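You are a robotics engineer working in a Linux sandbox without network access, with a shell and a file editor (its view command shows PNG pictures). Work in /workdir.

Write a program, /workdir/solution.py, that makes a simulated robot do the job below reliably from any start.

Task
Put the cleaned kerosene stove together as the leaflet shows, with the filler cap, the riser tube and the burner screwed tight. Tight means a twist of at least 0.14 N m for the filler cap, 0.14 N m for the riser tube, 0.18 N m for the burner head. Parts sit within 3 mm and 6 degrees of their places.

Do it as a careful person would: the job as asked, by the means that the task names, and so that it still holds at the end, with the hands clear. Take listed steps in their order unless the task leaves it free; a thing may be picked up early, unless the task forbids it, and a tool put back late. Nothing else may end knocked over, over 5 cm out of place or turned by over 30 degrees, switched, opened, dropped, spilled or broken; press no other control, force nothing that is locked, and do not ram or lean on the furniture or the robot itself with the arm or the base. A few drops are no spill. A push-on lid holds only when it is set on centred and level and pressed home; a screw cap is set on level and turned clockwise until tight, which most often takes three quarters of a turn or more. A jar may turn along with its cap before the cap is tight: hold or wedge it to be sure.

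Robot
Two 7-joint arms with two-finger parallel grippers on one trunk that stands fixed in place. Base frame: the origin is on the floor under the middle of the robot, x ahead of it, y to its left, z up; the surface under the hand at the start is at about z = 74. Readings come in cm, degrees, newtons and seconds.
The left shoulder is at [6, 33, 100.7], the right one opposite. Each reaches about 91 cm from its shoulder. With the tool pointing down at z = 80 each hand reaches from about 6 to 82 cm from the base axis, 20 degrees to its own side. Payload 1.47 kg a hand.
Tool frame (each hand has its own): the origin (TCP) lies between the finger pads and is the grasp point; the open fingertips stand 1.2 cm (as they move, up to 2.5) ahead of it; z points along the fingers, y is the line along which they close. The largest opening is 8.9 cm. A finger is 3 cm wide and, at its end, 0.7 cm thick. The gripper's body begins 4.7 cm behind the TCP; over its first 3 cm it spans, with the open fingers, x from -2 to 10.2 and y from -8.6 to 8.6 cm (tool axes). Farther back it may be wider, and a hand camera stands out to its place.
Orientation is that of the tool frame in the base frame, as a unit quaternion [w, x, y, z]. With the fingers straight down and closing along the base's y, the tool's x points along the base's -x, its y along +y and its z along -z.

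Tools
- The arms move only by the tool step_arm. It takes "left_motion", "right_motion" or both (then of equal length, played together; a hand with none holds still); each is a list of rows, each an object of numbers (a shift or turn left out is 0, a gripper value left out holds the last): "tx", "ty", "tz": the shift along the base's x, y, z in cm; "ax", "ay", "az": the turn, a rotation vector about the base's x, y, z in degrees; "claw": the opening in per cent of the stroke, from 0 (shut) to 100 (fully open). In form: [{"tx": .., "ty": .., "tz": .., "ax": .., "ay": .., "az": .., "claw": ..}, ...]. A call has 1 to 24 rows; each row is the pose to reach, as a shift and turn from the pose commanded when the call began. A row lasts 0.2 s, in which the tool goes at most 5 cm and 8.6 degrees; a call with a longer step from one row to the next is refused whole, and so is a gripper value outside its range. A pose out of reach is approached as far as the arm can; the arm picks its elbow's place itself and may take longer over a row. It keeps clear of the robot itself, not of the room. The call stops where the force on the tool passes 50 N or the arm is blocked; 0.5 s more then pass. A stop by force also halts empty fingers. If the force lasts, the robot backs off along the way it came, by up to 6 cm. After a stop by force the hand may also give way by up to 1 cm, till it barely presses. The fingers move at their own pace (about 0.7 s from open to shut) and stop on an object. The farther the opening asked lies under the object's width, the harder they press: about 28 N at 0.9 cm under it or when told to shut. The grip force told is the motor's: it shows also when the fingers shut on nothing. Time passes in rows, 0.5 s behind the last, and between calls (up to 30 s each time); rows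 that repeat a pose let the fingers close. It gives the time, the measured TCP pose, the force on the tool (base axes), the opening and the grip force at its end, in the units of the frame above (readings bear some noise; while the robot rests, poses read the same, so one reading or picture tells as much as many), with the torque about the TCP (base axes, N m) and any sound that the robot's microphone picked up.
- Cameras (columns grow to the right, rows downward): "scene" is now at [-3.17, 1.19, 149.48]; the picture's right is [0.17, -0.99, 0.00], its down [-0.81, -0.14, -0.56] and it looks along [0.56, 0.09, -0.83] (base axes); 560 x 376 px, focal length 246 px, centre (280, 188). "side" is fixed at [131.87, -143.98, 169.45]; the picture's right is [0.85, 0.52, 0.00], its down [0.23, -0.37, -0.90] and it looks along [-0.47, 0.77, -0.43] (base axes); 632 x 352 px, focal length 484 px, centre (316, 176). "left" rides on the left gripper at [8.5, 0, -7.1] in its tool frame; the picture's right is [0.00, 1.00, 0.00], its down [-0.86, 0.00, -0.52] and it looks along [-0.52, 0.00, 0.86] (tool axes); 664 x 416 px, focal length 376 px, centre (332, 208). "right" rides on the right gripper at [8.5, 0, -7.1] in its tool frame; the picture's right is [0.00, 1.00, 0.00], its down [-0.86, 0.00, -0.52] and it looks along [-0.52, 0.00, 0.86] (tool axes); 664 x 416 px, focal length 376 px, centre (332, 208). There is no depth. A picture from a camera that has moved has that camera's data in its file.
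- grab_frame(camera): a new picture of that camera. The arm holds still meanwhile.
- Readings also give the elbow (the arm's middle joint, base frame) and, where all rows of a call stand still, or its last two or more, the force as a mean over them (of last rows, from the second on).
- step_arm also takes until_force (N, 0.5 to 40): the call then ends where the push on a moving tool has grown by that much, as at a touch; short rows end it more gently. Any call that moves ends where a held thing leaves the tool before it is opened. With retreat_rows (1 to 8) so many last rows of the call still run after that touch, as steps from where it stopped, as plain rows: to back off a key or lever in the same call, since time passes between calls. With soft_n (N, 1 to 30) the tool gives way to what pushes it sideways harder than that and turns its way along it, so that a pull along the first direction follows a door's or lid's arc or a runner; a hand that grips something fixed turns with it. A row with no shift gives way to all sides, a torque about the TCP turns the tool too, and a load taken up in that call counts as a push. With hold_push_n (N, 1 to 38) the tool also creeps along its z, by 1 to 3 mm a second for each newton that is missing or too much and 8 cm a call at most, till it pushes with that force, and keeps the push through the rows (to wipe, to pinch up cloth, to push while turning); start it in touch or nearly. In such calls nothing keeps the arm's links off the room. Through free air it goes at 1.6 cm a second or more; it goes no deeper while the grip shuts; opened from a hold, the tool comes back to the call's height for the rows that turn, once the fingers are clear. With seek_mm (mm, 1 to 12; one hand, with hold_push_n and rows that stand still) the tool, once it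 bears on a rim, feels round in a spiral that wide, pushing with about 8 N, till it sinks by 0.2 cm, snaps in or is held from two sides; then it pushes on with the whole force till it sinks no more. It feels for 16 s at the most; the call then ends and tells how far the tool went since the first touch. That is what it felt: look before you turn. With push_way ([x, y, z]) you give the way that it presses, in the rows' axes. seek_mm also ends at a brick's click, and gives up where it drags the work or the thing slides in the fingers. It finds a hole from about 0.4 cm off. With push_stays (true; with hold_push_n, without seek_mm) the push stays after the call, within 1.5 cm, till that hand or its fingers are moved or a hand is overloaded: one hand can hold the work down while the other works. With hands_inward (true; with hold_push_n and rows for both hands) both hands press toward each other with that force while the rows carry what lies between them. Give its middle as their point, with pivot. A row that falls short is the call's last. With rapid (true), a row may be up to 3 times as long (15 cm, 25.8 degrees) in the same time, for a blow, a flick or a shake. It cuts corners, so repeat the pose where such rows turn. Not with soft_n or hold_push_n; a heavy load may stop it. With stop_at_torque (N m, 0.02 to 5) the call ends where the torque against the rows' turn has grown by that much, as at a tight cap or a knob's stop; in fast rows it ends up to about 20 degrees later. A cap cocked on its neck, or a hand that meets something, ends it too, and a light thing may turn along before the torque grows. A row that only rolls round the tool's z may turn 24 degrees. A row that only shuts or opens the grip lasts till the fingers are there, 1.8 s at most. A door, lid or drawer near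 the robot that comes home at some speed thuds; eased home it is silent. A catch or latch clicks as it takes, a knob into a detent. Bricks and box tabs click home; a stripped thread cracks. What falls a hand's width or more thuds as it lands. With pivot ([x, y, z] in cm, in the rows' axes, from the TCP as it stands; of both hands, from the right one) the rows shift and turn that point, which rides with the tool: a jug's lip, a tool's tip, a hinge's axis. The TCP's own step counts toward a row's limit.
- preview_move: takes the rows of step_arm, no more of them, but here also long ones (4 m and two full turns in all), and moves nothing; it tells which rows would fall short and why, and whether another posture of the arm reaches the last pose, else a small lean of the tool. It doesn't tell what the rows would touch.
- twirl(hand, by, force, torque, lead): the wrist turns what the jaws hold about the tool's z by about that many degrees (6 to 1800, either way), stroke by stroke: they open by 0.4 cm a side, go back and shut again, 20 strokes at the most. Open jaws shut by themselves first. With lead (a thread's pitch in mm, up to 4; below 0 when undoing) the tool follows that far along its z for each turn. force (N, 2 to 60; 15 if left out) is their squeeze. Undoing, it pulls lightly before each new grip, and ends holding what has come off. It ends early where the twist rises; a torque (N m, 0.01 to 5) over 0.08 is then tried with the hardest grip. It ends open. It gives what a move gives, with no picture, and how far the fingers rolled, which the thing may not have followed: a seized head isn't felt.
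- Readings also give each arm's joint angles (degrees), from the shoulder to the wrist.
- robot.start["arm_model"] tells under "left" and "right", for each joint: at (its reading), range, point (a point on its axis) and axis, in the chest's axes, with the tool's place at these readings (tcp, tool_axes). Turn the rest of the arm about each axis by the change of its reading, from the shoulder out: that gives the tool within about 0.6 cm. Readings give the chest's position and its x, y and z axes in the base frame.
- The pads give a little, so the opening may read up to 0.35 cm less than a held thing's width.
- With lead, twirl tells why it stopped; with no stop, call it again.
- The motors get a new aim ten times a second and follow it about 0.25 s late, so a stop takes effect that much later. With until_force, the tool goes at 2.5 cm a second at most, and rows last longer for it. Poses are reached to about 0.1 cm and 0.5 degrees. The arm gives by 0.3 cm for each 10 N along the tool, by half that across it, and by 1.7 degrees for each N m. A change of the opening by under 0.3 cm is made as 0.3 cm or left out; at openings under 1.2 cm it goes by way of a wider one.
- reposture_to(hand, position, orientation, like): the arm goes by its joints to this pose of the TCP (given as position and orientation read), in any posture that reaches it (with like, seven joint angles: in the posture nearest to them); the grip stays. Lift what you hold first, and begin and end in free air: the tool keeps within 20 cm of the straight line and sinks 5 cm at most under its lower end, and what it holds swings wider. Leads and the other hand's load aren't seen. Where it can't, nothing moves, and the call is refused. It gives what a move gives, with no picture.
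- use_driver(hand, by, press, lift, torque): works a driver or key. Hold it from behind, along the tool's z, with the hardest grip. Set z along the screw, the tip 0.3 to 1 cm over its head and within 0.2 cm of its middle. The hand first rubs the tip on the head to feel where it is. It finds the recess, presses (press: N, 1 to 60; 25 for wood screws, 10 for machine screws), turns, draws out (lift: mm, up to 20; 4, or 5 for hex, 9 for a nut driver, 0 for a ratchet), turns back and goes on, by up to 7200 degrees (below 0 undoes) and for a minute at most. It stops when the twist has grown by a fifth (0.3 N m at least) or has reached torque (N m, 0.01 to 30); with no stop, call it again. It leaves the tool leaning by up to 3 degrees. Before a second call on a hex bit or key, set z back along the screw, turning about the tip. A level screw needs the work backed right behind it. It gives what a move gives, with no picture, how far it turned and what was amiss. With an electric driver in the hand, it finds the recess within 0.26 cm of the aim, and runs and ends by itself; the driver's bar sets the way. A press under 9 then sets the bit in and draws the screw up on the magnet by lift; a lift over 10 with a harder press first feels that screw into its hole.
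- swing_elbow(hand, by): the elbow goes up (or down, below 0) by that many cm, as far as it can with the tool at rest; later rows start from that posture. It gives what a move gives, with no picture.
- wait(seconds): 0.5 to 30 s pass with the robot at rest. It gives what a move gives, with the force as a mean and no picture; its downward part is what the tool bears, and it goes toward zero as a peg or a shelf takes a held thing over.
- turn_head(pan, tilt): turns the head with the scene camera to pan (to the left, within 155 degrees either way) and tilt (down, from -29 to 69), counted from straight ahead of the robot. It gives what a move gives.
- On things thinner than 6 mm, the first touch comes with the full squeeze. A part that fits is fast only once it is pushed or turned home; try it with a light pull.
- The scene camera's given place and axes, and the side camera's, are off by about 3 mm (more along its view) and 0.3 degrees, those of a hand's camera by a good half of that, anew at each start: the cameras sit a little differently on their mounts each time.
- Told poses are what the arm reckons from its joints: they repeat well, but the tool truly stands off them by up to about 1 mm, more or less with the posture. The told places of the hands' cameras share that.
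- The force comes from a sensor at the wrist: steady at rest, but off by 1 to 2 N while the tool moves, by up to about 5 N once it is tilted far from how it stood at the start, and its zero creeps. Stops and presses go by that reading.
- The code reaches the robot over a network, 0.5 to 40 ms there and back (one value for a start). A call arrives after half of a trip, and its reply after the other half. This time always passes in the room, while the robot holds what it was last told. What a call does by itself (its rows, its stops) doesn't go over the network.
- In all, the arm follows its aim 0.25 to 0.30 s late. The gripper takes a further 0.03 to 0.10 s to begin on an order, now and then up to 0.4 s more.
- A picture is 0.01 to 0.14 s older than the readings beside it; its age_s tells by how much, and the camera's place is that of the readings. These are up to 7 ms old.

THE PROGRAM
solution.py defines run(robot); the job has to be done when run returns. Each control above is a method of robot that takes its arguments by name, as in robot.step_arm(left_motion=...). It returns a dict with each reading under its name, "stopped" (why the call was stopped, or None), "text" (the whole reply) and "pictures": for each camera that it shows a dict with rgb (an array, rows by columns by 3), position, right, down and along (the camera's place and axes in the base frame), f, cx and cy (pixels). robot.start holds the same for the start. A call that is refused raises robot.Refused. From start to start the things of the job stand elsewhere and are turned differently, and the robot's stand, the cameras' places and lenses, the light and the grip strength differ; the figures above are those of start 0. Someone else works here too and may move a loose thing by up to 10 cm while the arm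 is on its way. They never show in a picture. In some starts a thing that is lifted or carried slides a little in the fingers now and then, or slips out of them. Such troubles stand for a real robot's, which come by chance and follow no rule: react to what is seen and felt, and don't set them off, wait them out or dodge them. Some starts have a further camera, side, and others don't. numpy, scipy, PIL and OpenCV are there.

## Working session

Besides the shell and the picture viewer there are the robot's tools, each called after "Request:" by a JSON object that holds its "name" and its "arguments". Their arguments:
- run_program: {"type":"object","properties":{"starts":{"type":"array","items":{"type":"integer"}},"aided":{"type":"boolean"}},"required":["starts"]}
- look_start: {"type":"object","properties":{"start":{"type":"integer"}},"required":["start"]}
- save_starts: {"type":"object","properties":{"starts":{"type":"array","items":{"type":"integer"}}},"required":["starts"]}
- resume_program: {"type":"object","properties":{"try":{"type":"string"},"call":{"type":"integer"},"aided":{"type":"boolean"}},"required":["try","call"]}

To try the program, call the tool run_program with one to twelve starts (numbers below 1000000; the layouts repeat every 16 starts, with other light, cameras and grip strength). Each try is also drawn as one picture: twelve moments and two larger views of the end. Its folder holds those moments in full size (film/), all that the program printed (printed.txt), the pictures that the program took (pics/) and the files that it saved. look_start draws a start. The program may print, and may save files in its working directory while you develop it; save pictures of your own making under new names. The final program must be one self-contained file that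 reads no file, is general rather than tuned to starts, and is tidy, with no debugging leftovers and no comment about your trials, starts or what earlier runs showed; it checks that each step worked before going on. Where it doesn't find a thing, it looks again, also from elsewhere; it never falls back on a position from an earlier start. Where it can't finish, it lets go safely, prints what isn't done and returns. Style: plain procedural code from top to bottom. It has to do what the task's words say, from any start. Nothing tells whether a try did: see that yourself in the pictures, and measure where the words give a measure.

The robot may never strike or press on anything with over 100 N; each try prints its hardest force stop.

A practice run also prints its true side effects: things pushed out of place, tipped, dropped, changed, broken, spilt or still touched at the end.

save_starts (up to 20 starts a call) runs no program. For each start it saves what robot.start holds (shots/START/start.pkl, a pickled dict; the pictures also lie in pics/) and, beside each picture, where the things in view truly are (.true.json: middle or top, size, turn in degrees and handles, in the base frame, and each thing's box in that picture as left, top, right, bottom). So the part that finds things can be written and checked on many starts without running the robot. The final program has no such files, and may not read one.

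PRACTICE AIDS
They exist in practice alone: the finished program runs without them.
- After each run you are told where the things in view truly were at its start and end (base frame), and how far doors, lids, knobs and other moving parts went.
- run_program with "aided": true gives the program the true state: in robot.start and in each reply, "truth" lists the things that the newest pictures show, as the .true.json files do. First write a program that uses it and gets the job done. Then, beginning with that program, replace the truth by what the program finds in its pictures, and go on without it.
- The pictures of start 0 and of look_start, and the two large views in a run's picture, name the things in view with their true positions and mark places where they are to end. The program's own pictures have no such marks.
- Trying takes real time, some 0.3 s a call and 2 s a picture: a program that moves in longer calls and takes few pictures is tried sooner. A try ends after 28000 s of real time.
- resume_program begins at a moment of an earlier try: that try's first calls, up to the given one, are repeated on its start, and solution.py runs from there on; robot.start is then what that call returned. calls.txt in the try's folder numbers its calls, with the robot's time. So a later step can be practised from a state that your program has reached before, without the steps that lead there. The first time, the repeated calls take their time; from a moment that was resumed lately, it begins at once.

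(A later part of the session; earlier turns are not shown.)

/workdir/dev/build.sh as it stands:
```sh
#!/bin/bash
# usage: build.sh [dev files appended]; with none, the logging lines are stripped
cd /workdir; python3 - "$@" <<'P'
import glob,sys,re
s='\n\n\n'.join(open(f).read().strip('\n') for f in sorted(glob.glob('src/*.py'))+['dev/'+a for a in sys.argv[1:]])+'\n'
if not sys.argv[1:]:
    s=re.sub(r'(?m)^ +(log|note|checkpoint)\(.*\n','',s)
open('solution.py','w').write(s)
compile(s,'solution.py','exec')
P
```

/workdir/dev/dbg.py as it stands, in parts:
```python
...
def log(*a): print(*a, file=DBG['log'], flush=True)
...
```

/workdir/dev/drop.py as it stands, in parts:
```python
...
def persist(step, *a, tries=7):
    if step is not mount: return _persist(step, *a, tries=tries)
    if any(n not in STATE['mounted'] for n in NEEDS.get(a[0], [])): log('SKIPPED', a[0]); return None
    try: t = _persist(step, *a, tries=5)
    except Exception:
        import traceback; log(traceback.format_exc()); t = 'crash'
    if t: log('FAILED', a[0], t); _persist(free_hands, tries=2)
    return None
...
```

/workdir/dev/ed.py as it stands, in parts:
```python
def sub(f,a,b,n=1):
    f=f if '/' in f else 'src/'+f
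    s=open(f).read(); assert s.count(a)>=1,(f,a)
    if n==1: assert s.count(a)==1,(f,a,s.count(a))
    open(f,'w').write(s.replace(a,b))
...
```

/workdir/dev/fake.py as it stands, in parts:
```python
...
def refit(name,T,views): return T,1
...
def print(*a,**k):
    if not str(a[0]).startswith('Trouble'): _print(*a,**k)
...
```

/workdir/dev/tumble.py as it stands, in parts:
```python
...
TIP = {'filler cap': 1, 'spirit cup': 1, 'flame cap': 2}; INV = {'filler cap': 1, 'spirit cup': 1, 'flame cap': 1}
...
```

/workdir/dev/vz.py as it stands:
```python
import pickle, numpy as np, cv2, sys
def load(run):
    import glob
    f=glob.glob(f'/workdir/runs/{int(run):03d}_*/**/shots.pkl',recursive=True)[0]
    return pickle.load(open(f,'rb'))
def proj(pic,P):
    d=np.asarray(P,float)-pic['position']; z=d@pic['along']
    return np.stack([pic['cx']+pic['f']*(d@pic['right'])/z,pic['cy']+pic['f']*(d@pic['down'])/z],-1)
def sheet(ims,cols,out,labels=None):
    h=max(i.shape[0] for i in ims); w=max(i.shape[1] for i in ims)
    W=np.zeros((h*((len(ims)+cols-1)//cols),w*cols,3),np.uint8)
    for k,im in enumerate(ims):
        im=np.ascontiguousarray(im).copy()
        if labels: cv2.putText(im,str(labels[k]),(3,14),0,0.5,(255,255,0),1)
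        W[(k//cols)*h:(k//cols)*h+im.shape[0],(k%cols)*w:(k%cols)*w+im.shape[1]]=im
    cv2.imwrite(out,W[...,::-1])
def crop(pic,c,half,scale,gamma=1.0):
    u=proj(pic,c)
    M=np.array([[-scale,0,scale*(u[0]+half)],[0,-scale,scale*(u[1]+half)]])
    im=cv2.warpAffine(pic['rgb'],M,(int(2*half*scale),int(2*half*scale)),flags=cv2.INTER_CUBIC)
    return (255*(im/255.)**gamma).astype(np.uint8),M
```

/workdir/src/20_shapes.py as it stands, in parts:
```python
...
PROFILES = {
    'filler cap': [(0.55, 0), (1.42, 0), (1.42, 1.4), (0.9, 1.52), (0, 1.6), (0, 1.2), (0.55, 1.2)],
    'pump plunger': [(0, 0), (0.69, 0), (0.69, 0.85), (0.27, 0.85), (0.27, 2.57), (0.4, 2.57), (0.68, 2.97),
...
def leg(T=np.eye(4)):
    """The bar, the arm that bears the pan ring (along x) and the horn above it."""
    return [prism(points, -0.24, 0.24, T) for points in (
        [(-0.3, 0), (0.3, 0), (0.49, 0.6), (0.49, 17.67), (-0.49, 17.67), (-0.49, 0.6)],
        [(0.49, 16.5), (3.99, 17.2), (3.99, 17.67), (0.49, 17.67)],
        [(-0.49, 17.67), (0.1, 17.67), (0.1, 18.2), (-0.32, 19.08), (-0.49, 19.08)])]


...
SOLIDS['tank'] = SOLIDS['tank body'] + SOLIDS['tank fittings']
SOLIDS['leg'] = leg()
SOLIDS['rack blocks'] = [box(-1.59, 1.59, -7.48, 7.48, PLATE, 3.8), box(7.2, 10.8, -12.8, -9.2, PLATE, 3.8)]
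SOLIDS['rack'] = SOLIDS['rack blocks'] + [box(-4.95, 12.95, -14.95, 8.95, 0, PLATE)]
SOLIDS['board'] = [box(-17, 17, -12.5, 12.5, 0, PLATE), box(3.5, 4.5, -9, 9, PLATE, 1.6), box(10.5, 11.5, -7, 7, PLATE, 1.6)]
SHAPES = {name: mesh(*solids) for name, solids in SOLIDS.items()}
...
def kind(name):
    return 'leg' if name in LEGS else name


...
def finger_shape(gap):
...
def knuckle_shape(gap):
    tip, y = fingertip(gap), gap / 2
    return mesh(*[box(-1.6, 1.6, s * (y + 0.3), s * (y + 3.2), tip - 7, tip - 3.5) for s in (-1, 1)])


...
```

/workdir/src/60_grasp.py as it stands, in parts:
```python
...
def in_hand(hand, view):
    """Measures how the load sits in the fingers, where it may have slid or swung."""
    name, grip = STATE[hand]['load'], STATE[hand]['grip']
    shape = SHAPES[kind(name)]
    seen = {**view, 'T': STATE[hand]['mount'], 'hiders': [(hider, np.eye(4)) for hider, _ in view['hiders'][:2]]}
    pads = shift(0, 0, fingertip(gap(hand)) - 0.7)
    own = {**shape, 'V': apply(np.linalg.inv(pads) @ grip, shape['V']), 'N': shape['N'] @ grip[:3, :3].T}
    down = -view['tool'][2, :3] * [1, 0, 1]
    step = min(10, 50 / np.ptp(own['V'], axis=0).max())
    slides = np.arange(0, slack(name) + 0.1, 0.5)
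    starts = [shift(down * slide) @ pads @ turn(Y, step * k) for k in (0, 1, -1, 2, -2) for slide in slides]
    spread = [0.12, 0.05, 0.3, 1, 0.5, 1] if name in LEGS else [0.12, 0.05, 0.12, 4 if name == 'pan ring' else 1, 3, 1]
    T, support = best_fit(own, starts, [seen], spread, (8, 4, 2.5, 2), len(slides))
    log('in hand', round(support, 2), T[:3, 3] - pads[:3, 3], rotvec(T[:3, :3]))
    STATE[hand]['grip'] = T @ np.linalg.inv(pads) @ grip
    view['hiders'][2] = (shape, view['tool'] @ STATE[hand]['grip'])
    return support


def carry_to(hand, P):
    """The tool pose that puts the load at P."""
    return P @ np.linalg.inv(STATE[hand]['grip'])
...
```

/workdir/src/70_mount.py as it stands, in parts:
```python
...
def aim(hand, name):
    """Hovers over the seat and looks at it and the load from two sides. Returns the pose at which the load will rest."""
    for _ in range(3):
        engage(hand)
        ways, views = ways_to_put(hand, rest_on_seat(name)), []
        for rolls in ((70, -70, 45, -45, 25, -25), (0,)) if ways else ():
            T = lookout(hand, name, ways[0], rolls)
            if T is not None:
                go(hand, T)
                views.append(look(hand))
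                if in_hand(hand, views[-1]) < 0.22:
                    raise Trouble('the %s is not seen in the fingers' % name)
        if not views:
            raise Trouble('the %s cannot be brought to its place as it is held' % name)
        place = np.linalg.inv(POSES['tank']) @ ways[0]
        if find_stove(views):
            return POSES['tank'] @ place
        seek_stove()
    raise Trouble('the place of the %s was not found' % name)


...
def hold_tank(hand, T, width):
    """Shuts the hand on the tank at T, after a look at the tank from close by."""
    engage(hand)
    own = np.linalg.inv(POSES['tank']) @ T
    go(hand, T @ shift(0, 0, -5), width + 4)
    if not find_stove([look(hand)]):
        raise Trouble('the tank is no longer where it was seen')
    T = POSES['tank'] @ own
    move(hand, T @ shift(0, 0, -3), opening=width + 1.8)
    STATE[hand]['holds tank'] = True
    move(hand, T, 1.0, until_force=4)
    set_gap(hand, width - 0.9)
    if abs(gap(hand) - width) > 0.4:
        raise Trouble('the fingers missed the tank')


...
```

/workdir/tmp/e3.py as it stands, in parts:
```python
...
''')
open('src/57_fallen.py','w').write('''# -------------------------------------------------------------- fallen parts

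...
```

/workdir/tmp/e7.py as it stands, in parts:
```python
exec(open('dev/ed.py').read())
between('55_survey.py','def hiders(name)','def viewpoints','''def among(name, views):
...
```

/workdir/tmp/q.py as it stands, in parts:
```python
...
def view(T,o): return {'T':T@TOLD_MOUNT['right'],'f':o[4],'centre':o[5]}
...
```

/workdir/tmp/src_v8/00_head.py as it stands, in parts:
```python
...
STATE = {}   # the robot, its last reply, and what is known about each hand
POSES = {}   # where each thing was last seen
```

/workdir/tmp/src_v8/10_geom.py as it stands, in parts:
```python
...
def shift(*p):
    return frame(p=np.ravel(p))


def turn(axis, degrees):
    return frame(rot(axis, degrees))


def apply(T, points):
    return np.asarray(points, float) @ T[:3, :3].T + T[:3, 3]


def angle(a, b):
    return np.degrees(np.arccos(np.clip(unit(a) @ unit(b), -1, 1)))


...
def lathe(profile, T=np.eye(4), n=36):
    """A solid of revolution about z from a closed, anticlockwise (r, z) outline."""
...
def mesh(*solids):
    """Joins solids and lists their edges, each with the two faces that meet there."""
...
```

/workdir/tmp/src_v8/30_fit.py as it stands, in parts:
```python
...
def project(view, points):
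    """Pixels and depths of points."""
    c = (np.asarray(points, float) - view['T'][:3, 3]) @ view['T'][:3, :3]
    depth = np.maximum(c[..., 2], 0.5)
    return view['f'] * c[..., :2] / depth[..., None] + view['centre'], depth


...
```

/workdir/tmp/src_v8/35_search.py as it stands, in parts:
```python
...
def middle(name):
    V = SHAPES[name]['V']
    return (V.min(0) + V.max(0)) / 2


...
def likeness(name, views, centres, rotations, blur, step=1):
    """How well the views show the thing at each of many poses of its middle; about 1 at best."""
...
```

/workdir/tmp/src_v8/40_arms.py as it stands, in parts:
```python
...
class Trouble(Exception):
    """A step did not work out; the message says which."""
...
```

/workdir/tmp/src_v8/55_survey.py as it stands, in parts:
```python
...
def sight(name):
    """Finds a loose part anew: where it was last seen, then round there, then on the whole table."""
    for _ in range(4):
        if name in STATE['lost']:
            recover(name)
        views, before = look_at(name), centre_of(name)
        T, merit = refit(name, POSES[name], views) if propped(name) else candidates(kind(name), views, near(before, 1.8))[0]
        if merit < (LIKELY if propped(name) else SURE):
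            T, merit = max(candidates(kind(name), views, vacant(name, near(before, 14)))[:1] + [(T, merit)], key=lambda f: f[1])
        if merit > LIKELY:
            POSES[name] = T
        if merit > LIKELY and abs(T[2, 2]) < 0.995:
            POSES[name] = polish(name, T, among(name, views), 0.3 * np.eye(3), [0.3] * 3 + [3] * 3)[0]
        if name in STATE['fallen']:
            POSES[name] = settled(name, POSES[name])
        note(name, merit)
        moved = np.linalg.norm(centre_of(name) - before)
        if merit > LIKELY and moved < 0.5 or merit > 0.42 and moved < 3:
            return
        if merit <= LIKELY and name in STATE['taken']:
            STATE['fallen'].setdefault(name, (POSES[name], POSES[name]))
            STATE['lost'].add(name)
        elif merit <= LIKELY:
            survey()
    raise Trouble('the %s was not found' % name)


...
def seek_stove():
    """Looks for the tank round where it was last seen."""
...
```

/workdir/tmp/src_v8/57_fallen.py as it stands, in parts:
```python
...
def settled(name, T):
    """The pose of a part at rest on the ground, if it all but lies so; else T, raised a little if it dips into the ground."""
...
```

```bash
cd /workdir && cat dev/show.py && grep -nE "look (left|right)$|seen filler|in hand|LOCATED|took|INVERT" runs/033_start148/log.txt | sed -n 10,62p | cut -c1-110; grep -h "^  lowered" runs/031_*/log.txt runs/025_*/log.txt | awk '{printf "%.1f\n",$2}' | sort -n | uniq -c | tr '\n' ';'
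```

```text
exec(open('/workdir/dev/data.py').read())
run=glob.glob('/workdir/runs/'+sys.argv[1]+'*')[0]; ims=[];lab=[]
for a in sys.argv[2:]:
    k,*rest=a.split(':'); v,poses,load=pickle.load(open(f'{run}/v{int(k):03d}.pkl','rb'))
    v['rgb']=cv2.imdecode(v['rgb'],1).astype(np.float32); fing=[(finger_shape(v['gap']),v['tool']),(knuckle_shape(v['gap']),v['tool'])]
    items=[(SHAPES[kind(n)],T) for n,T in poses.items() if inside(v,project(v,apply(T,POINTS[kind(n)]))[0]).any()]
    v['hiders']=fing; v['fresh']=np.ones_like(v['rgb'][...,0]); v['mutual']=True
    if rest and rest[0]=='raw': items=[]; rest=rest[1:]
    if rest:
        c=np.array(eval(rest[0]),float); ims.append(overlay(v,items,c=c[:2],half=(c[2],c[2]*.75),scale=520/2/c[2],spacing=4))
    else: ims.append(overlay(v,items,c=np.array([332,208.]),half=(277,208),scale=520/2/277,spacing=5))
    lab.append(k)
sheet(ims,3,'/workdir/tmp/a.png',lab)
40:28 look right
42:30 look right
43:  seen filler cap 0.79 [ 34.89 -22.7   75.63] tilt 0.0 
49:35 look left
54:took filler cap True 2.87 2.86 [-0.01 -0.03  0.  ]
67:49 look left
69:51 look left
71:53 look left
74:56 look left
77:59 look left
80:62 look left
83:65 look right
86:68 look right
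89:71 look right
92:74 look right
105:76 look right
107:78 look right
119:LOCATED filler cap True [26.05  5.24 75.44] 93 true [([25.8, 5.2, 75.4], 87, 0.3)]
121:80 look right
123:82 look right
124:  seen filler cap 0.55 [26.03  5.27 75.45] tilt 92.9 
125:INVERT filler cap
132:88 look left
137:took filler cap True 2.87 2.86 [ 0.01 -0.03  0.01]
143:95 look left
144:in hand 0.54 [ 0.04 -0.01  0.  ] [ 0.1  -1.12 -0.03]
150:101 look left
152:103 look left
153:  seen filler cap 0.57 [25.58  9.55 74.8 ] tilt 180.0 
160:109 look right
165:took filler cap True 2.87 2.86 [-0.   -0.03 -0.05]
169:116 look right
170:in hand 0.46 [ 0.04 -0.   -0.07] [-0.01 -4.24  0.01]
178:124 look right
180:126 look right
181:  seen filler cap 0.57 [55.67  3.28 75.42] tilt 90.0 
188:132 look left
193:took filler cap True 2.83 2.86 [0.   0.01 0.01]
199:141 look left
200:in hand 0.6 [ 0.09 -0.    0.  ] [ -0.09 -28.17   0.08]
203:144 look left
204:in hand 0.55 [0.   0.   0.01] [-0.02 -0.9  -0.01]
219:153 look left
220:in hand 0.57 [-0.01 -0.   -0.13] [-0.28 -0.5   0.18]
224:157 look left
225:in hand 0.67 [ 0.03 -0.   -0.04] [-0.22 -0.14  0.14]
240:166 look left
241:in hand 0.76 [-0.01 -0.   -0.08] [-0.21 -0.22  0.14]
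248:173 look left
250:175 look left
251:  seen filler cap 0.6 [25.47  9.53 75.45] tilt 91.8 
257:180 look right
262:took filler cap True 2.8 2.86 [ 0.01 -0.04 -0.04]
      1 -0.5;      1 -0.3;     11 -0.2;     65 -0.1;     39 -0.0;     17 0.0;     24 0.1;      1 0.2;      4 0.3;      1 0.4;      1 0.5;      1 0.9;      2 1.0;      1 1.1;      2 3.7;
```

```bash
cd /workdir && cat > dev/crop.py <<'E'
# usage: crop.py RUN "part" k k k ... : crops round the part, raw, 4 per row
exec(open('/workdir/dev/data.py').read())
run=glob.glob('/workdir/runs/'+sys.argv[1]+'*')[0]; name=sys.argv[2]; ims=[]
for k in sys.argv[3:]:
    v,poses,load=pickle.load(open(f'{run}/v{int(k):03d}.pkl','rb')); rgb=cv2.imdecode(v['rgb'],1)
    u,d=project(v,apply(poses[name],middle(kind(name)))); h=max(np.ptp(SHAPES[kind(name)]['V'],axis=0).max()*0.9*v['f']/d,20)
    im=cv2.warpAffine(rgb,np.array([[150/h,0,150-u[0]*150/h],[0,150/h,150-u[1]*150/h]]),(300,300),flags=cv2.INTER_CUBIC)
    cv2.putText(im,f"{k} {angle(poses[name][:3,2],Z):.0f}",(4,16),0,0.55,(255,255,255),1); ims.append(im)
while len(ims)%4: ims.append(0*ims[0])
cv2.imwrite('/workdir/tmp/a.png',np.vstack([np.hstack(ims[i:i+4]) for i in range(0,len(ims),4)])[...,::-1])
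E
python3 dev/crop.py 033_start148 "filler cap" 28 35 80 82 88 95 101 109 124 132 141 180
```

```text
(no output)
```

View /workdir/tmp/a.png

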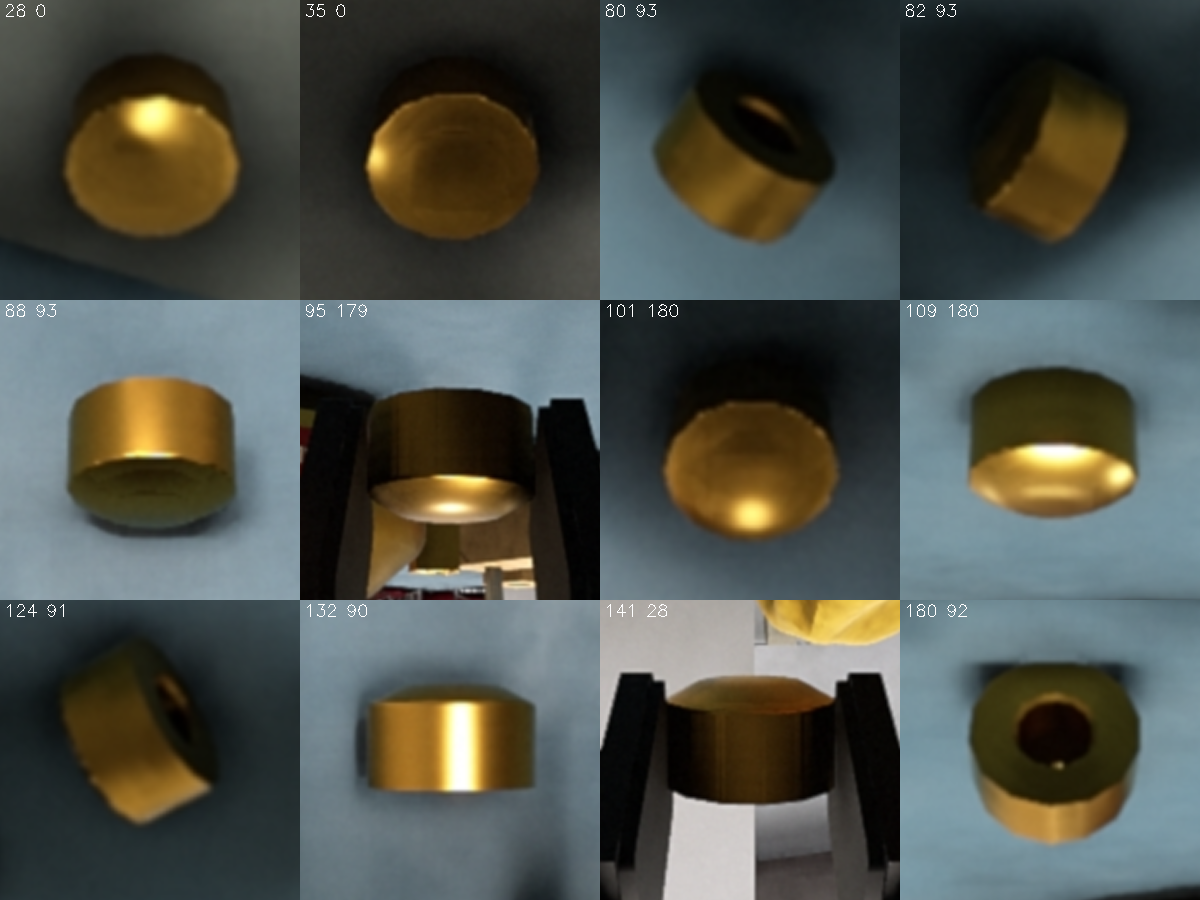

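```bash
cd /workdir && export OMP_NUM_THREADS=1 && cat > tmp/t21.py <<'E'
exec(open('/workdir/dev/data.py').read())
import re
STATE.update(fallen={},left={'load':None},right={'load':None})
def loadv(run,k):
    v,poses,load=pickle.load(open(f'{run}/v{int(k):03d}.pkl','rb')); v['rgb']=cv2.imdecode(v['rgb'],1).astype(np.float32)
    v['hiders']=[(finger_shape(v['gap']),v['tool']),(knuckle_shape(v['gap']),v['tool'])]; v['fresh']=np.ones_like(v['rgb'][...,0]); v['cues']={}
    return v,poses
if __name__=='__main__':
  for run in sorted(glob.glob('/workdir/runs/03[23]_start*')):
    L=open(run+'/log.txt').read().split('\n'); looks=[]; on=False
    for l in L:
        m=re.match(r'(\d+) look',l)
        if m: looks.append(m[1])
        on|='surveyed' in l
        m=re.match(r'  seen (filler cap|spirit cup)',l)
        if m and on:
            name=m[1]; (a,_),(b,P)=loadv(run,looks[-2]),loadv(run,looks[-1]); POSES.clear(); POSES.update(P); T=P[name]
            F=T@shift(2*middle(name))@turn(X,180)
            r=[refit(name,Q,[a,b]) for Q in (T,F)]
            lk=[likeness(name,[a,b],apply(Q,middle(name))[None],Q[None,:3,:3],1)[0] for Q,_ in r]
            print(run[-12:],looks[-1],name,round(angle(T[:3,2],Z)),'support',np.round([x[1] for x in r],2),'like',np.round(lk,2),'FLIP'*(r[1][1]>r[0][1]))
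E
python3 tmp/t21.py; grep -hE "LOCATED (filler|spirit|flame cap)|INVERT|FAILED" runs/033_*/log.txt | cut -c1-140
```

```text
LOCATED filler cap True [28.63 -9.93 75.69] 57 true [([28.8, -9.9, 75.6], 125, 0.2)]
FAILED filler cap the tank is no longer where it was seen
LOCATED spirit cup True [34.81 19.74 74.64] 1 true [([34.9, 19.7, 74.6], 0, 0.1)]
LOCATED flame cap True [ 32.53 -30.4   76.3 ] 44 true [([32.6, -30.4, 76.3], 48, 0.1)]
LOCATED filler cap True [ 45.5  -30.07  75.68] 1 true [([45.5, -30.1, 75.6], 0, 0.1)]
LOCATED spirit cup True [35.94 13.06 74.69] 1 true [([36.0, 13.0, 74.6], 0, 0.1)]
LOCATED flame cap True [ 35.04 -30.77  76.03] 1 true [([35.0, -30.9, 75.9], 0, 0.2)]
LOCATED flame cap True [45.81 -6.15 75.45] 121 true [([45.9, -6.2, 75.4], 119, 0.1)]
INVERT flame cap
LOCATED filler cap True [26.05  5.24 75.44] 93 true [([25.8, 5.2, 75.4], 87, 0.3)]
INVERT filler cap
FAILED filler cap the filler cap did not go in
LOCATED spirit cup True [ 29.28 -11.3   75.45] 0 true [([29.3, -11.3, 75.4], 0, 0.1)]
LOCATED flame cap True [29.51 -7.24 76.  ] 2 true [([29.5, -7.2, 75.9], 0, 0.1)]
LOCATED flame cap True [ 29.88 -21.71  75.98] 2 true [([29.8, -21.7, 75.9], 0, 0.1)]
LOCATED filler cap False [78.49 33.46 75.28] 95 true [([5.8, 34.0, 1.4], 87, 103.6)]
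LOCATED filler cap False [40.37  5.73 75.54] 80 true [([5.8, 34.0, 1.4], 87, 86.5)]
LOCATED filler cap False [ 46.56 -28.37  75.3 ] 96 true [([5.8, 34.0, 1.4], 87, 104.9)]
LOCATED filler cap False [ 46.55 -28.38  75.35] 97 true [([5.8, 34.0, 1.4], 87, 105.0)]
FAILED filler cap the filler cap was not found
FAILED riser tube there is no way to take the riser tubeTraceback (most recent call last):
  File "/workdir/tmp/t21.py", line 21, in <module>
    print(run[-12:],looks[-1],name,round(angle(T[:3,2],Z)),'support',np.round([x[1] for x in r],2),'like',np.round(lk,2),'FLIP'*(r[1][1]>r[0][1]))
                                                                                                                         ~~~~~~^^~~~~~~~~~~~~~~~~
TypeError: can't multiply sequence by non-int of type 'numpy.bool'
```

```bash
cd /workdir && export OMP_NUM_THREADS=1 && sed -i "s/'FLIP'\*(r\[1\]\[1\]>r\[0\]\[1\])/'FLIP'*bool(r[1][1]>r[0][1])/" tmp/t21.py && python3 tmp/t21.py
```

```text
032_start129 30 filler cap 0 support [0.74 0.62] like [0.91 0.85] 
032_start129 47 filler cap 0 support [0.78 0.66] like [0.91 0.87] 
032_start129 384 spirit cup 0 support [0.52 0.48] like [0.8  0.73] 
032_start129 408 spirit cup 1 support [0.55 0.46] like [0.49 0.5 ] 
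032_start130 30 filler cap 0 support [0.79 0.67] like [0.88 0.81] 
032_start130 382 spirit cup 0 support [0.55 0.44] like [0.81 0.69] 
032_start133 30 filler cap 0 support [0.79 0.65] like [0.91 0.88] 
032_start133 47 filler cap 0 support [0.78 0.66] like [0.9  0.87] 
032_start135 30 filler cap 0 support [0.75 0.62] like [0.91 0.88] 
032_start135 71 filler cap 0 support [0.59 0.51] like [0.54 0.51] 
032_start135 301 spirit cup 1 support [0.44 0.38] like [0.75 0.63] 
032_start135 321 spirit cup 1 support [0.52 0.52] like [0.55 0.54] FLIP
032_start139 30 filler cap 0 support [0.73 0.6 ] like [0.9  0.88] 
032_start139 75 filler cap 0 support [0.6  0.51] like [0.82 0.79] 
032_start139 411 spirit cup 0 support [0.47 0.46] like [0.79 0.73] 
032_start143 30 filler cap 0 support [0.81 0.68] like [0.88 0.83] 
032_start143 306 spirit cup 0 support [0.53 0.41] like [0.79 0.69] 
033_start146 30 filler cap 0 support [0.76 0.62] like [0.87 0.82] 
033_start146 80 filler cap 58 support [0.69 0.69] like [0.75 0.75] 
033_start146 273 spirit cup 0 support [0.49 0.43] like [0.81 0.69] 
033_start146 329 spirit cup 1 support [0.58 0.44] like [0.76 0.72] 
033_start147 30 filler cap 0 support [0.77 0.64] like [0.9  0.84] 
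033_start147 80 filler cap 0 support [0.68 0.56] like [0.9  0.87] 
033_start147 314 spirit cup 0 support [0.54 0.46] like [0.77 0.72] 
033_start147 365 spirit cup 0 support [0.48 0.42] like [0.76 0.68] 
033_start148 30 filler cap 0 support [0.69 0.57] like [0.9  0.88] 
033_start148 82 filler cap 93 support [0.56 0.55] like [0.76 0.76] 
033_start148 103 filler cap 180 support [0.57 0.67] like [0.8  0.82] FLIP
033_start148 126 filler cap 90 support [0.59 0.59] like [0.77 0.77] 
033_start148 175 filler cap 92 support [0.59 0.62] like [0.75 0.79] FLIP
033_start148 352 spirit cup 0 support [0.46 0.41] like [0.84 0.69] 
033_start148 403 spirit cup 0 support [0.39 0.36] like [0.74 0.67] 
033_start151 30 filler cap 0 support [0.67 0.54] like [0.89 0.83] 
```

```bash
cd /workdir && export OMP_NUM_THREADS=1 && cat > tmp/t22.py <<'E'
__name__='x'
exec(open('/workdir/tmp/t21.py').read())
def log(*a): pass
for run in sorted(glob.glob('/workdir/runs/033_start*'))+sorted(glob.glob('/workdir/runs/032_start*'))[:2]:
    L=open(run+'/log.txt').read().split('\n'); k=None
    for l in L:
        m=re.match(r'(\d+) look',l)
        if m: k=m[1]
        if l.startswith('in hand'):
            v,P=loadv(run,k); name=pickle.load(open(f'{run}/v{int(k):03d}.pkl','rb'))[2]
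            if name not in ('filler cap','spirit cup'): continue
            h=v['hand']; G=np.linalg.inv(v['tool'])@P[name]; STATE['now']={h+'_finger_gap':v['gap']}; out=[]
            for g in (G,G@shift(2*middle(name))@turn(X,180)):
                STATE[h]={'load':name,'grip':g,'mount':np.linalg.inv(v['tool'])@v['T']}
                out.append(in_hand(h,{**v,'hiders':v['hiders']+[None]}))
            print(run[-12:],k,name,'lean',round(angle(G[:3,2],-Z)),np.round(out,2),'FLIP'*bool(out[1]>out[0]))
E
python3 tmp/t22.py
```

```text
033_start146 94 filler cap lean 28 [0.65 0.46] 
033_start146 97 filler cap lean 30 [0.71 0.56] 
033_start146 106 filler cap lean 49 [0.8  0.57] 
033_start146 109 filler cap lean 48 [0.79 0.54] 
033_start146 343 spirit cup lean 2 [0.4  0.44] FLIP
033_start146 345 spirit cup lean 1 [0.42 0.47] FLIP
033_start147 89 filler cap lean 0 [0.59 0.47] 
033_start147 91 filler cap lean 0 [0.69 0.58] 
033_start147 376 spirit cup lean 4 [0.44 0.47] FLIP
033_start147 378 spirit cup lean 4 [0.45 0.51] FLIP
033_start148 95 filler cap lean 146 [0.52 0.62] FLIP
033_start148 116 filler cap lean 149 [0.49 0.56] FLIP
033_start148 141 filler cap lean 32 [0.65 0.53] 
033_start148 144 filler cap lean 31 [0.56 0.47] 
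033_start148 153 filler cap lean 31 [0.6  0.53] 
033_start148 157 filler cap lean 31 [0.69 0.59] 
033_start148 166 filler cap lean 30 [0.77 0.63] 
033_start148 189 filler cap lean 60 [0.68 0.51] 
033_start148 194 filler cap lean 59 [0.74 0.52] 
033_start148 204 filler cap lean 59 [0.69 0.49] 
033_start148 210 filler cap lean 58 [0.74 0.54] 
033_start148 220 filler cap lean 60 [0.69 0.48] 
033_start148 412 spirit cup lean 4 [0.37 0.4 ] FLIP
033_start148 414 spirit cup lean 3 [0.37 0.43] FLIP
032_start129 56 filler cap lean 1 [0.61 0.49] 
032_start129 58 filler cap lean 0 [0.63 0.52] 
032_start129 396 spirit cup lean 3 [0.46 0.51] FLIP
032_start129 398 spirit cup lean 3 [0. 0.] 
032_start129 418 spirit cup lean 3 [0.44 0.47] FLIP
032_start129 420 spirit cup lean 2 [0.42 0.47] FLIP
032_start130 39 filler cap lean 1 [0.67 0.56] 
032_start130 41 filler cap lean 1 [0.68 0.57] 
032_start130 394 spirit cup lean 4 [0.44 0.49] FLIP
032_start130 396 spirit cup lean 3 [0.37 0.48] FLIP
```

```bash
cd /workdir && python3 dev/crop.py 033_start148 "filler cap" 173 175 189 194 103 116 144 126 && cp tmp/a.png tmp/b.png && python3 dev/crop.py 033_start146 "filler cap" 78 80 94 106 && python3 -c "
import cv2,numpy as np
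cv2.imwrite('/workdir/tmp/a.png',np.vstack([cv2.imread('/workdir/tmp/b.png'),cv2.imread('/workdir/tmp/a.png')]))"
```

```text
(no output)
```

View /workdir/tmp/a.png

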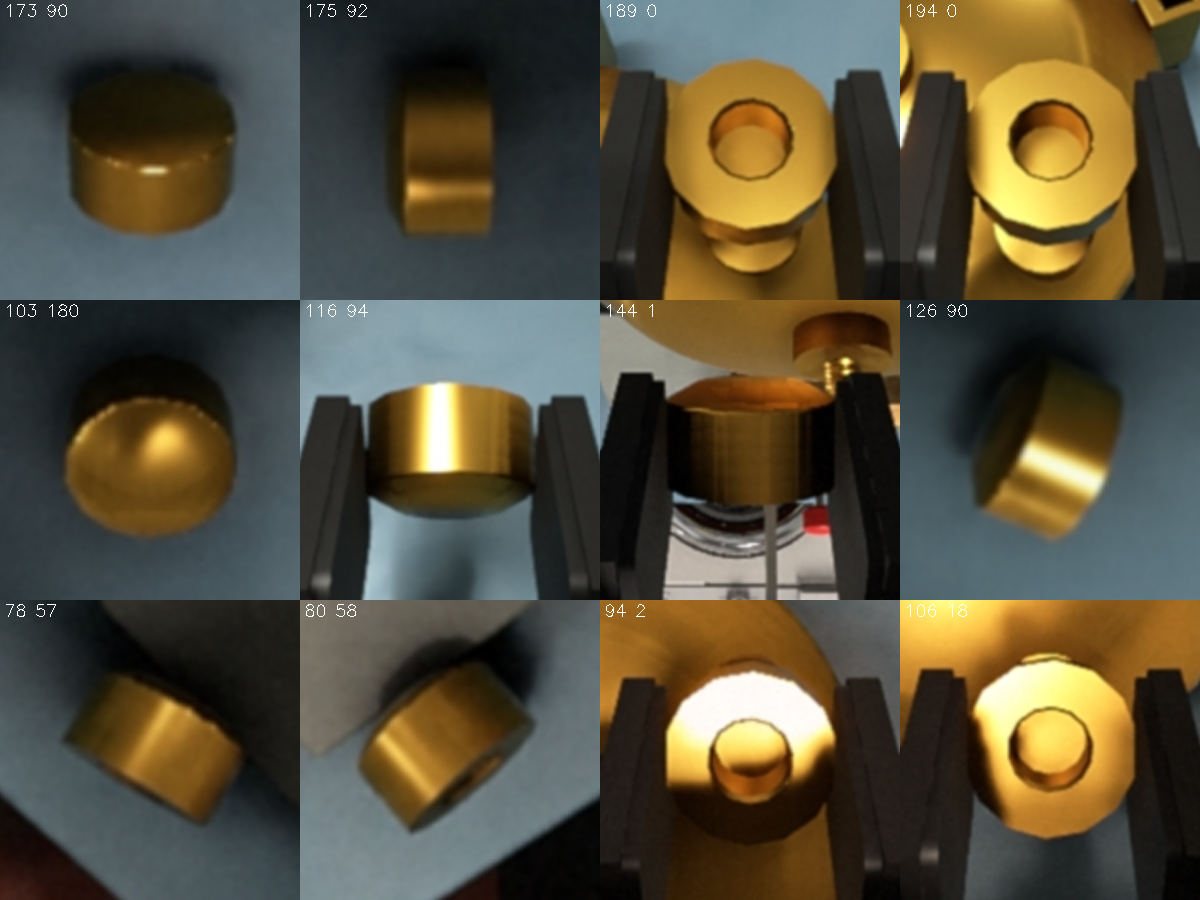

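```bash
cd /workdir && export OMP_NUM_THREADS=1 && cat > tmp/t23.py <<'E'
__name__='x'
exec(open('/workdir/tmp/t21.py').read())
def log(*a): pass
name='filler cap'
cases=[('033_start146',(78,80),1),('033_start148',(80,82),1),('033_start148',(101,103),1),('033_start148',(124,126),1),('033_start148',(173,175),1),('033_start148',(28,30),0),('033_start147',(78,80),0)]
hand=[('033_start146',94,1),('033_start146',106,1),('033_start148',189,1),('033_start148',194,1),('033_start148',95,1),('033_start148',116,1),('033_start147',89,0),('033_start147',91,0)]
for r,dep,dome in ((0.55,1.2,0),(0.66,1.2,0),(0.69,1.2,0),(0.69,1.0,0),(0.72,1.2,0),(0.69,1.2,1),(0.69,1.4,1)):
    prof=[(r,0),(1.42,0),(1.42,1.4)]+([(0.9,1.52),(0,1.6)] if not dome else [(1.1,1.52),(0.7,1.62),(0,1.65)])+[(0,dep),(r,dep)]
    SHAPES[name]=mesh(lathe(prof,n=30)); out=[]; out2=[]
    for run,ks,wrong in cases:
        run='/workdir/runs/'+run; (a,_),(b,P)=loadv(run,ks[0]),loadv(run,ks[1]); POSES.clear(); POSES.update(P); T=P[name]
        s=[refit(name,Q,[a,b])[1] for Q in (T,T@shift(0,0,1.4)@turn(X,180))]
        out.append(f'{s[wrong]:.2f}{s[wrong]-s[1-wrong]:+.2f}')
    for run,k,wrong in hand:
        run='/workdir/runs/'+run; v,P=loadv(run,k); h=v['hand']; G=np.linalg.inv(v['tool'])@P[name]; STATE['now']={h+'_finger_gap':v['gap']}; s=[]
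        for g in (G,G@shift(0,0,1.4)@turn(X,180)):
            STATE[h]={'load':name,'grip':g,'mount':np.linalg.inv(v['tool'])@v['T']}
            s.append(in_hand(h,{**v,'hiders':v['hiders']+[None]})); STATE[h]['load']=None
        out2.append(f'{s[wrong]:.2f}{s[wrong]-s[1-wrong]:+.2f}')
    print(r,dep,dome,*out,'|',*out2,flush=True)
E
python3 tmp/t23.py
```

```text
0.55 1.2 0 0.69-0.01 0.55-0.01 0.68+0.11 0.59-0.00 0.62+0.03 0.69+0.12 0.68+0.11 | 0.45-0.21 0.61-0.19 0.52-0.16 0.56-0.18 0.62+0.09 0.58+0.09 0.59+0.09 0.69+0.11
0.66 1.2 0 0.67-0.03 0.57+0.02 0.68+0.14 0.62+0.04 0.61+0.01 0.70+0.13 0.67+0.14 | 0.53-0.13 0.64-0.16 0.59-0.10 0.64-0.10 0.61+0.10 0.58+0.10 0.58+0.10 0.69+0.13
0.69 1.2 0 0.67-0.03 0.58+0.04 0.67+0.14 0.60+0.04 0.62+0.03 0.70+0.14 0.67+0.13 | 0.54-0.12 0.72-0.08 0.69+0.02 0.74-0.00 0.63+0.13 0.59+0.12 0.58+0.09 0.69+0.14
0.69 1.0 0 0.67-0.03 0.58+0.03 0.67+0.14 0.61+0.04 0.62+0.03 0.70+0.14 0.67+0.15 | 0.54-0.12 0.73-0.07 0.68+0.01 0.73-0.01 0.63+0.13 0.59+0.11 0.58+0.10 0.69+0.13
0.72 1.2 0 0.67-0.02 0.59+0.05 0.67+0.15 0.61+0.04 0.61+0.02 0.70+0.14 0.67+0.13 | 0.52-0.14 0.70-0.11 0.57-0.10 0.58-0.16 0.63+0.11 0.58+0.11 0.57+0.09 0.70+0.15
0.69 1.2 1 0.59-0.00 0.58+0.03 0.67+0.14 0.60+0.03 0.62+0.04 0.70+0.14 0.67+0.13 | 0.54-0.12 0.72-0.08 0.69+0.02 0.74-0.00 0.68+0.18 0.65+0.18 0.58+0.09 0.69+0.14
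0.69 1.4 1 0.59-0.01 0.58+0.03 0.67+0.13 0.60+0.03 0.62+0.04 0.70+0.13 0.67+0.14 | 0.61-0.04 0.75-0.05 0.71+0.04 0.77+0.03 0.68+0.18 0.65+0.17 0.58+0.09 0.69+0.13
```

```bash
cd /workdir && export OMP_NUM_THREADS=1 && python3 - <<'E'
exec(open('dev/ed.py').read())
sub('src/20_shapes.py',"'filler cap': [(0.55, 0), (1.42, 0), (1.42, 1.4), (0.9, 1.52), (0, 1.6), (0, 1.2), (0.55, 1.2)],","'filler cap': [(0.69, 0), (1.42, 0), (1.42, 1.4), (0.9, 1.52), (0, 1.6), (0, 1.3), (0.69, 1.3)],")
s=open('src/57_fallen.py').read()
s+='''

def end_for_end(T, views):
    """Of the filler cap's pose T and its reverse, the one that has the hole where the views show it."""
    hole = mesh(lathe([(0, 0), (0.69, 0), (0, 0.02)]))

    def shown(P):
        open_to = [view for view in views if angle(P[:3, 3] - view['T'][:3, 3], P[:3, 2]) < 78]
        return fit(hole, P, open_to, [0.1] * 3 + [1] * 3, (4, 2, 2))[1] or 0.3

    return max((T, T @ shift(0, 0, 1.45) @ turn(X, 180)), key=shown)
'''
open('src/57_fallen.py','w').write(s)
E
cat > tmp/t23.py <<'E'
__name__='x'
exec(open('/workdir/tmp/t21.py').read())
name='filler cap'
_fit=fit; R=[]
def fit(*a,**k):
    r=_fit(*a,**k); R.append(round(float(r[1]),2)); return r
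cases=[('033_start146',(76,78,80),1),('033_start146',(78,80),1),('033_start148',(80,82),1),('033_start148',(101,103),1),('033_start148',(124,126),1),('033_start148',(173,175),1),('033_start148',(28,30),0),('033_start147',(78,80),0),('033_start146',(28,30),0),('032_start135',(69,71),0),('032_start139',(73,75),0)]
cases+=[(r,(k,),w) for r,k,w in [('033_start146',94,1),('033_start146',106,1),('033_start148',189,1),('033_start148',194,1),('033_start148',95,1),('033_start148',116,1),('033_start148',180,1),('033_start147',89,0),('033_start147',91,0)]]
for run,ks,wrong in cases:
    try: V=[loadv('/workdir/runs/'+run,k) for k in ks]
    except FileNotFoundError: continue
    T=V[-1][1][name]; R.clear(); Q=end_for_end(T,[v for v,_ in V]); print(run,ks,'wrong',wrong,R,'OK' if (Q is not T)==wrong else 'BAD')
E
python3 tmp/t23.py; for r in runs/02[1-5]_* runs/031_*; do grep -h "^TROUBLE.*slipped" $r/log.txt 2>/dev/null; done | sort | uniq -c
```

```text
033_start146 (76, 78, 80) wrong 1 [0.0, 0.0] BAD
033_start146 (78, 80) wrong 1 [0.0, 0.0] BAD
033_start148 (80, 82) wrong 1 [0.08, 0.52] OK
033_start148 (101, 103) wrong 1 [0.11, 0.0] OK
033_start148 (124, 126) wrong 1 [0.22, 0.37] OK
033_start148 (173, 175) wrong 1 [0.05, 0.0] OK
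033_start148 (28, 30) wrong 0 [0.0, 0.13] OK
033_start147 (78, 80) wrong 0 [0.0, 0.21] OK
033_start146 (28, 30) wrong 0 [0.0, 0.15] OK
032_start135 (69, 71) wrong 0 [0.0, 0.25] OK
032_start139 (73, 75) wrong 0 [0.0, 0.09] OK
033_start146 (94,) wrong 1 [0.0, 0.84] OK
033_start146 (106,) wrong 1 [0.0, 0.92] OK
033_start148 (189,) wrong 1 [0.0, 0.92] OK
033_start148 (194,) wrong 1 [0.0, 0.92] OK
033_start148 (95,) wrong 1 [0.36, 0.0] BAD
033_start148 (116,) wrong 1 [0.15, 0.0] OK
033_start148 (180,) wrong 1 [0.0, 0.51] OK
033_start147 (89,) wrong 0 [0.0, 0.16] OK
033_start147 (91,) wrong 0 [0.0, 0.14] OK
      2 TROUBLE the flame cap slipped out of the fingers
      1 TROUBLE the pan ring slipped out of the fingers
      1 TROUBLE the riser tube slipped out of the fingers
      1 TROUBLE the third leg slipped out of the fingers
```

```bash
cd /workdir && for f in runs/031_*/log.txt runs/025_*/log.txt runs/032_*/log.txt runs/033_*/log.txt; do grep -E "^  lowered|checkpoint put|^TROUBLE|^CHECK|^seek" $f | grep -A3 -E "lowered -0\.[3-9]|lowered -1|^seek.* -0\.[3-9][0-9]*\]" | sed "s|^|${f:5:12} |" | cut -c1-120; done
```

```text
031_start112   lowered -0.53
031_start112 == checkpoint put second leg call 488 t 927.9 23:53:40
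031_start112 CHECK second leg 0.78 [ 0.07  0.06 -0.03] 0.9
031_start112   lowered -0.08
031_start118 seek [ 0.03  0.36 -0.44]
031_start118 == checkpoint put flame ring call 376 t 714.8 23:49:51
031_start118 CHECK flame ring 0.5 [-0.09  0.05 -0.02] 2.2
031_start118   lowered -0.22
031_start121 seek [ 0.34 -0.42 -0.33]
031_start121 == checkpoint put flame ring call 431 t 856.9 23:52:10
031_start121 CHECK flame ring 0.46 [-0.1   0.06 -0.02] 2.1
031_start121 TROUBLE the flame cap slipped out of the fingers
025_start41/ seek [ 0.92 -0.17 -0.85]
025_start41/ == checkpoint put pump plunger call 150 t 303.7 19:35:26
025_start41/ TROUBLE the stove has been moved
025_start41/ CHECK pump plunger 0.65 [-0.02 -0.03 -0.03] 0.1
032_start129 seek [-0.42 -0.36 -0.46]
032_start129 == checkpoint put spirit cup call 425 t 914.4 01:45:55
032_start129 CHECK spirit cup 0.48 [ 0.01 -0.1  -0.01] 0.8
032_start129   lowered -0.04
032_start130 seek [-0.31 -0.56 -0.62]
032_start130 == checkpoint put spirit cup call 401 t 904.9 01:45:24
032_start130 CHECK spirit cup 0.48 [ 0.07 -0.02  0.02] 0.5
032_start130   lowered -0.1
032_start130 --
032_start130   lowered -0.48
032_start130 == checkpoint put second leg call 658 t 1443.1 01:59:57
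032_start130 CHECK second leg 0.66 [ 0.05 -0.05 -0.03] 1.3
032_start130   lowered -0.08
032_start135   lowered -0.45
032_start135 == checkpoint put spirit cup call 338 t 702.1 01:40:06
032_start135 CHECK spirit cup 0.51 [-0.03  0.06  0.  ] 0.7
032_start135   lowered -0.03
032_start135 --
032_start135   lowered -0.62
032_start135 == checkpoint put third leg call 669 t 1338.8 01:56:53
032_start135 CHECK third leg 0.17 [0.11 0.06 0.1 ] 1.1
032_start135 TROUBLE the third leg does not sit in its place
033_start146 seek [-0.3   0.49 -0.59]
033_start146 == checkpoint put filler cap call 114 t 296.3 03:07:19
033_start146 TROUBLE the tank is no longer where it was seen
033_start146 TROUBLE the tank is no longer where it was seen
```

```bash
cd /workdir && export OMP_NUM_THREADS=1 && python3 - <<'E'
exec(open('dev/ed.py').read())
s=open('src/57_fallen.py').read()
s=s[:s.index("\n\ndef end_for_end")]+'''

def reversed_cap(T):
    return T @ shift(0, 0, 1.45) @ turn(X, 180)


def wrong_way_round(name, T, views):
    """Whether the views show the hole of a fallen filler cap at its other end, which its outline does not tell."""
    def hole_shown(P):
        open_to = [view for view in views if angle(P[:3, 3] - view['T'][:3, 3], P[:3, 2]) < 78]
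        return fit(SHAPES['filler hole'], P, open_to, [0.1] * 3 + [1] * 3, (4, 2, 2))[1] or 0.33

    return name == 'filler cap' and name in STATE['fallen'] and hole_shown(reversed_cap(T)) > hole_shown(T)
'''
open('src/57_fallen.py','w').write(s)
sub('src/20_shapes.py',"SOLIDS['leg'] = leg()\n","SOLIDS['leg'] = leg()\nSOLIDS['filler hole'] = [lathe([(0, 0), (0.69, 0), (0, 0.02)])]\n")
sub('src/55_survey.py',"""        if name in STATE['fallen']:
            POSES[name] = settled(name, POSES[name])
""","""        if wrong_way_round(name, POSES[name], views):
            POSES[name] = reversed_cap(POSES[name])
        if name in STATE['fallen']:
            POSES[name] = settled(name, POSES[name])
""")
sub('src/60_grasp.py',"""    view['hiders'][2] = (shape, view['tool'] @ STATE[hand]['grip'])
    return support
""","""    view['hiders'][2] = (shape, view['tool'] @ STATE[hand]['grip'])
    if wrong_way_round(name, STATE[hand]['grip'], [seen]):
        STATE[hand]['grip'] = reversed_cap(STATE[hand]['grip'])
        raise Trouble('the %s is the wrong way round' % name)
    return support
""")
sub('src/70_mount.py',"""        raise Trouble('the tank is no longer where it was seen')""","""        seek_stove()
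        raise Trouble('the stove has been moved')""")
E
grep -n "moved = " -A3 src/55_survey.py; cat dev/droplegs.py | head -20
```

```text
186:        moved = np.linalg.norm(centre_of(name) - before)
187-        if merit > LIKELY and moved < 0.5 or merit > 0.42 and moved < 3:
188-            return
189-        if merit <= LIKELY and name in STATE['taken']:

ORDER = LEGS
def run(robot):
    random.seed(str(robot.start['left_position']) + str(robot.start['pictures']['left']['rgb'].sum()))
    for name in ORDER: DROP[name] = random.choice(['carry', 'hover'])
    log('DROPS', DROP)
    _run2(_Spy(robot))
```

```bash
cd /workdir && cat > dev/only_filler.py <<'E'
ORDER = ORDER[:1]; TIP['filler cap'] = 3
E
sed -i "s/try: t = _persist(step, \*a, tries=5)/try: t = _persist(step, *a, tries=8)/" dev/drop.py && dev/build.sh dbg.py drop.py tumble.py only_filler.py
```

```text
(no output)
```

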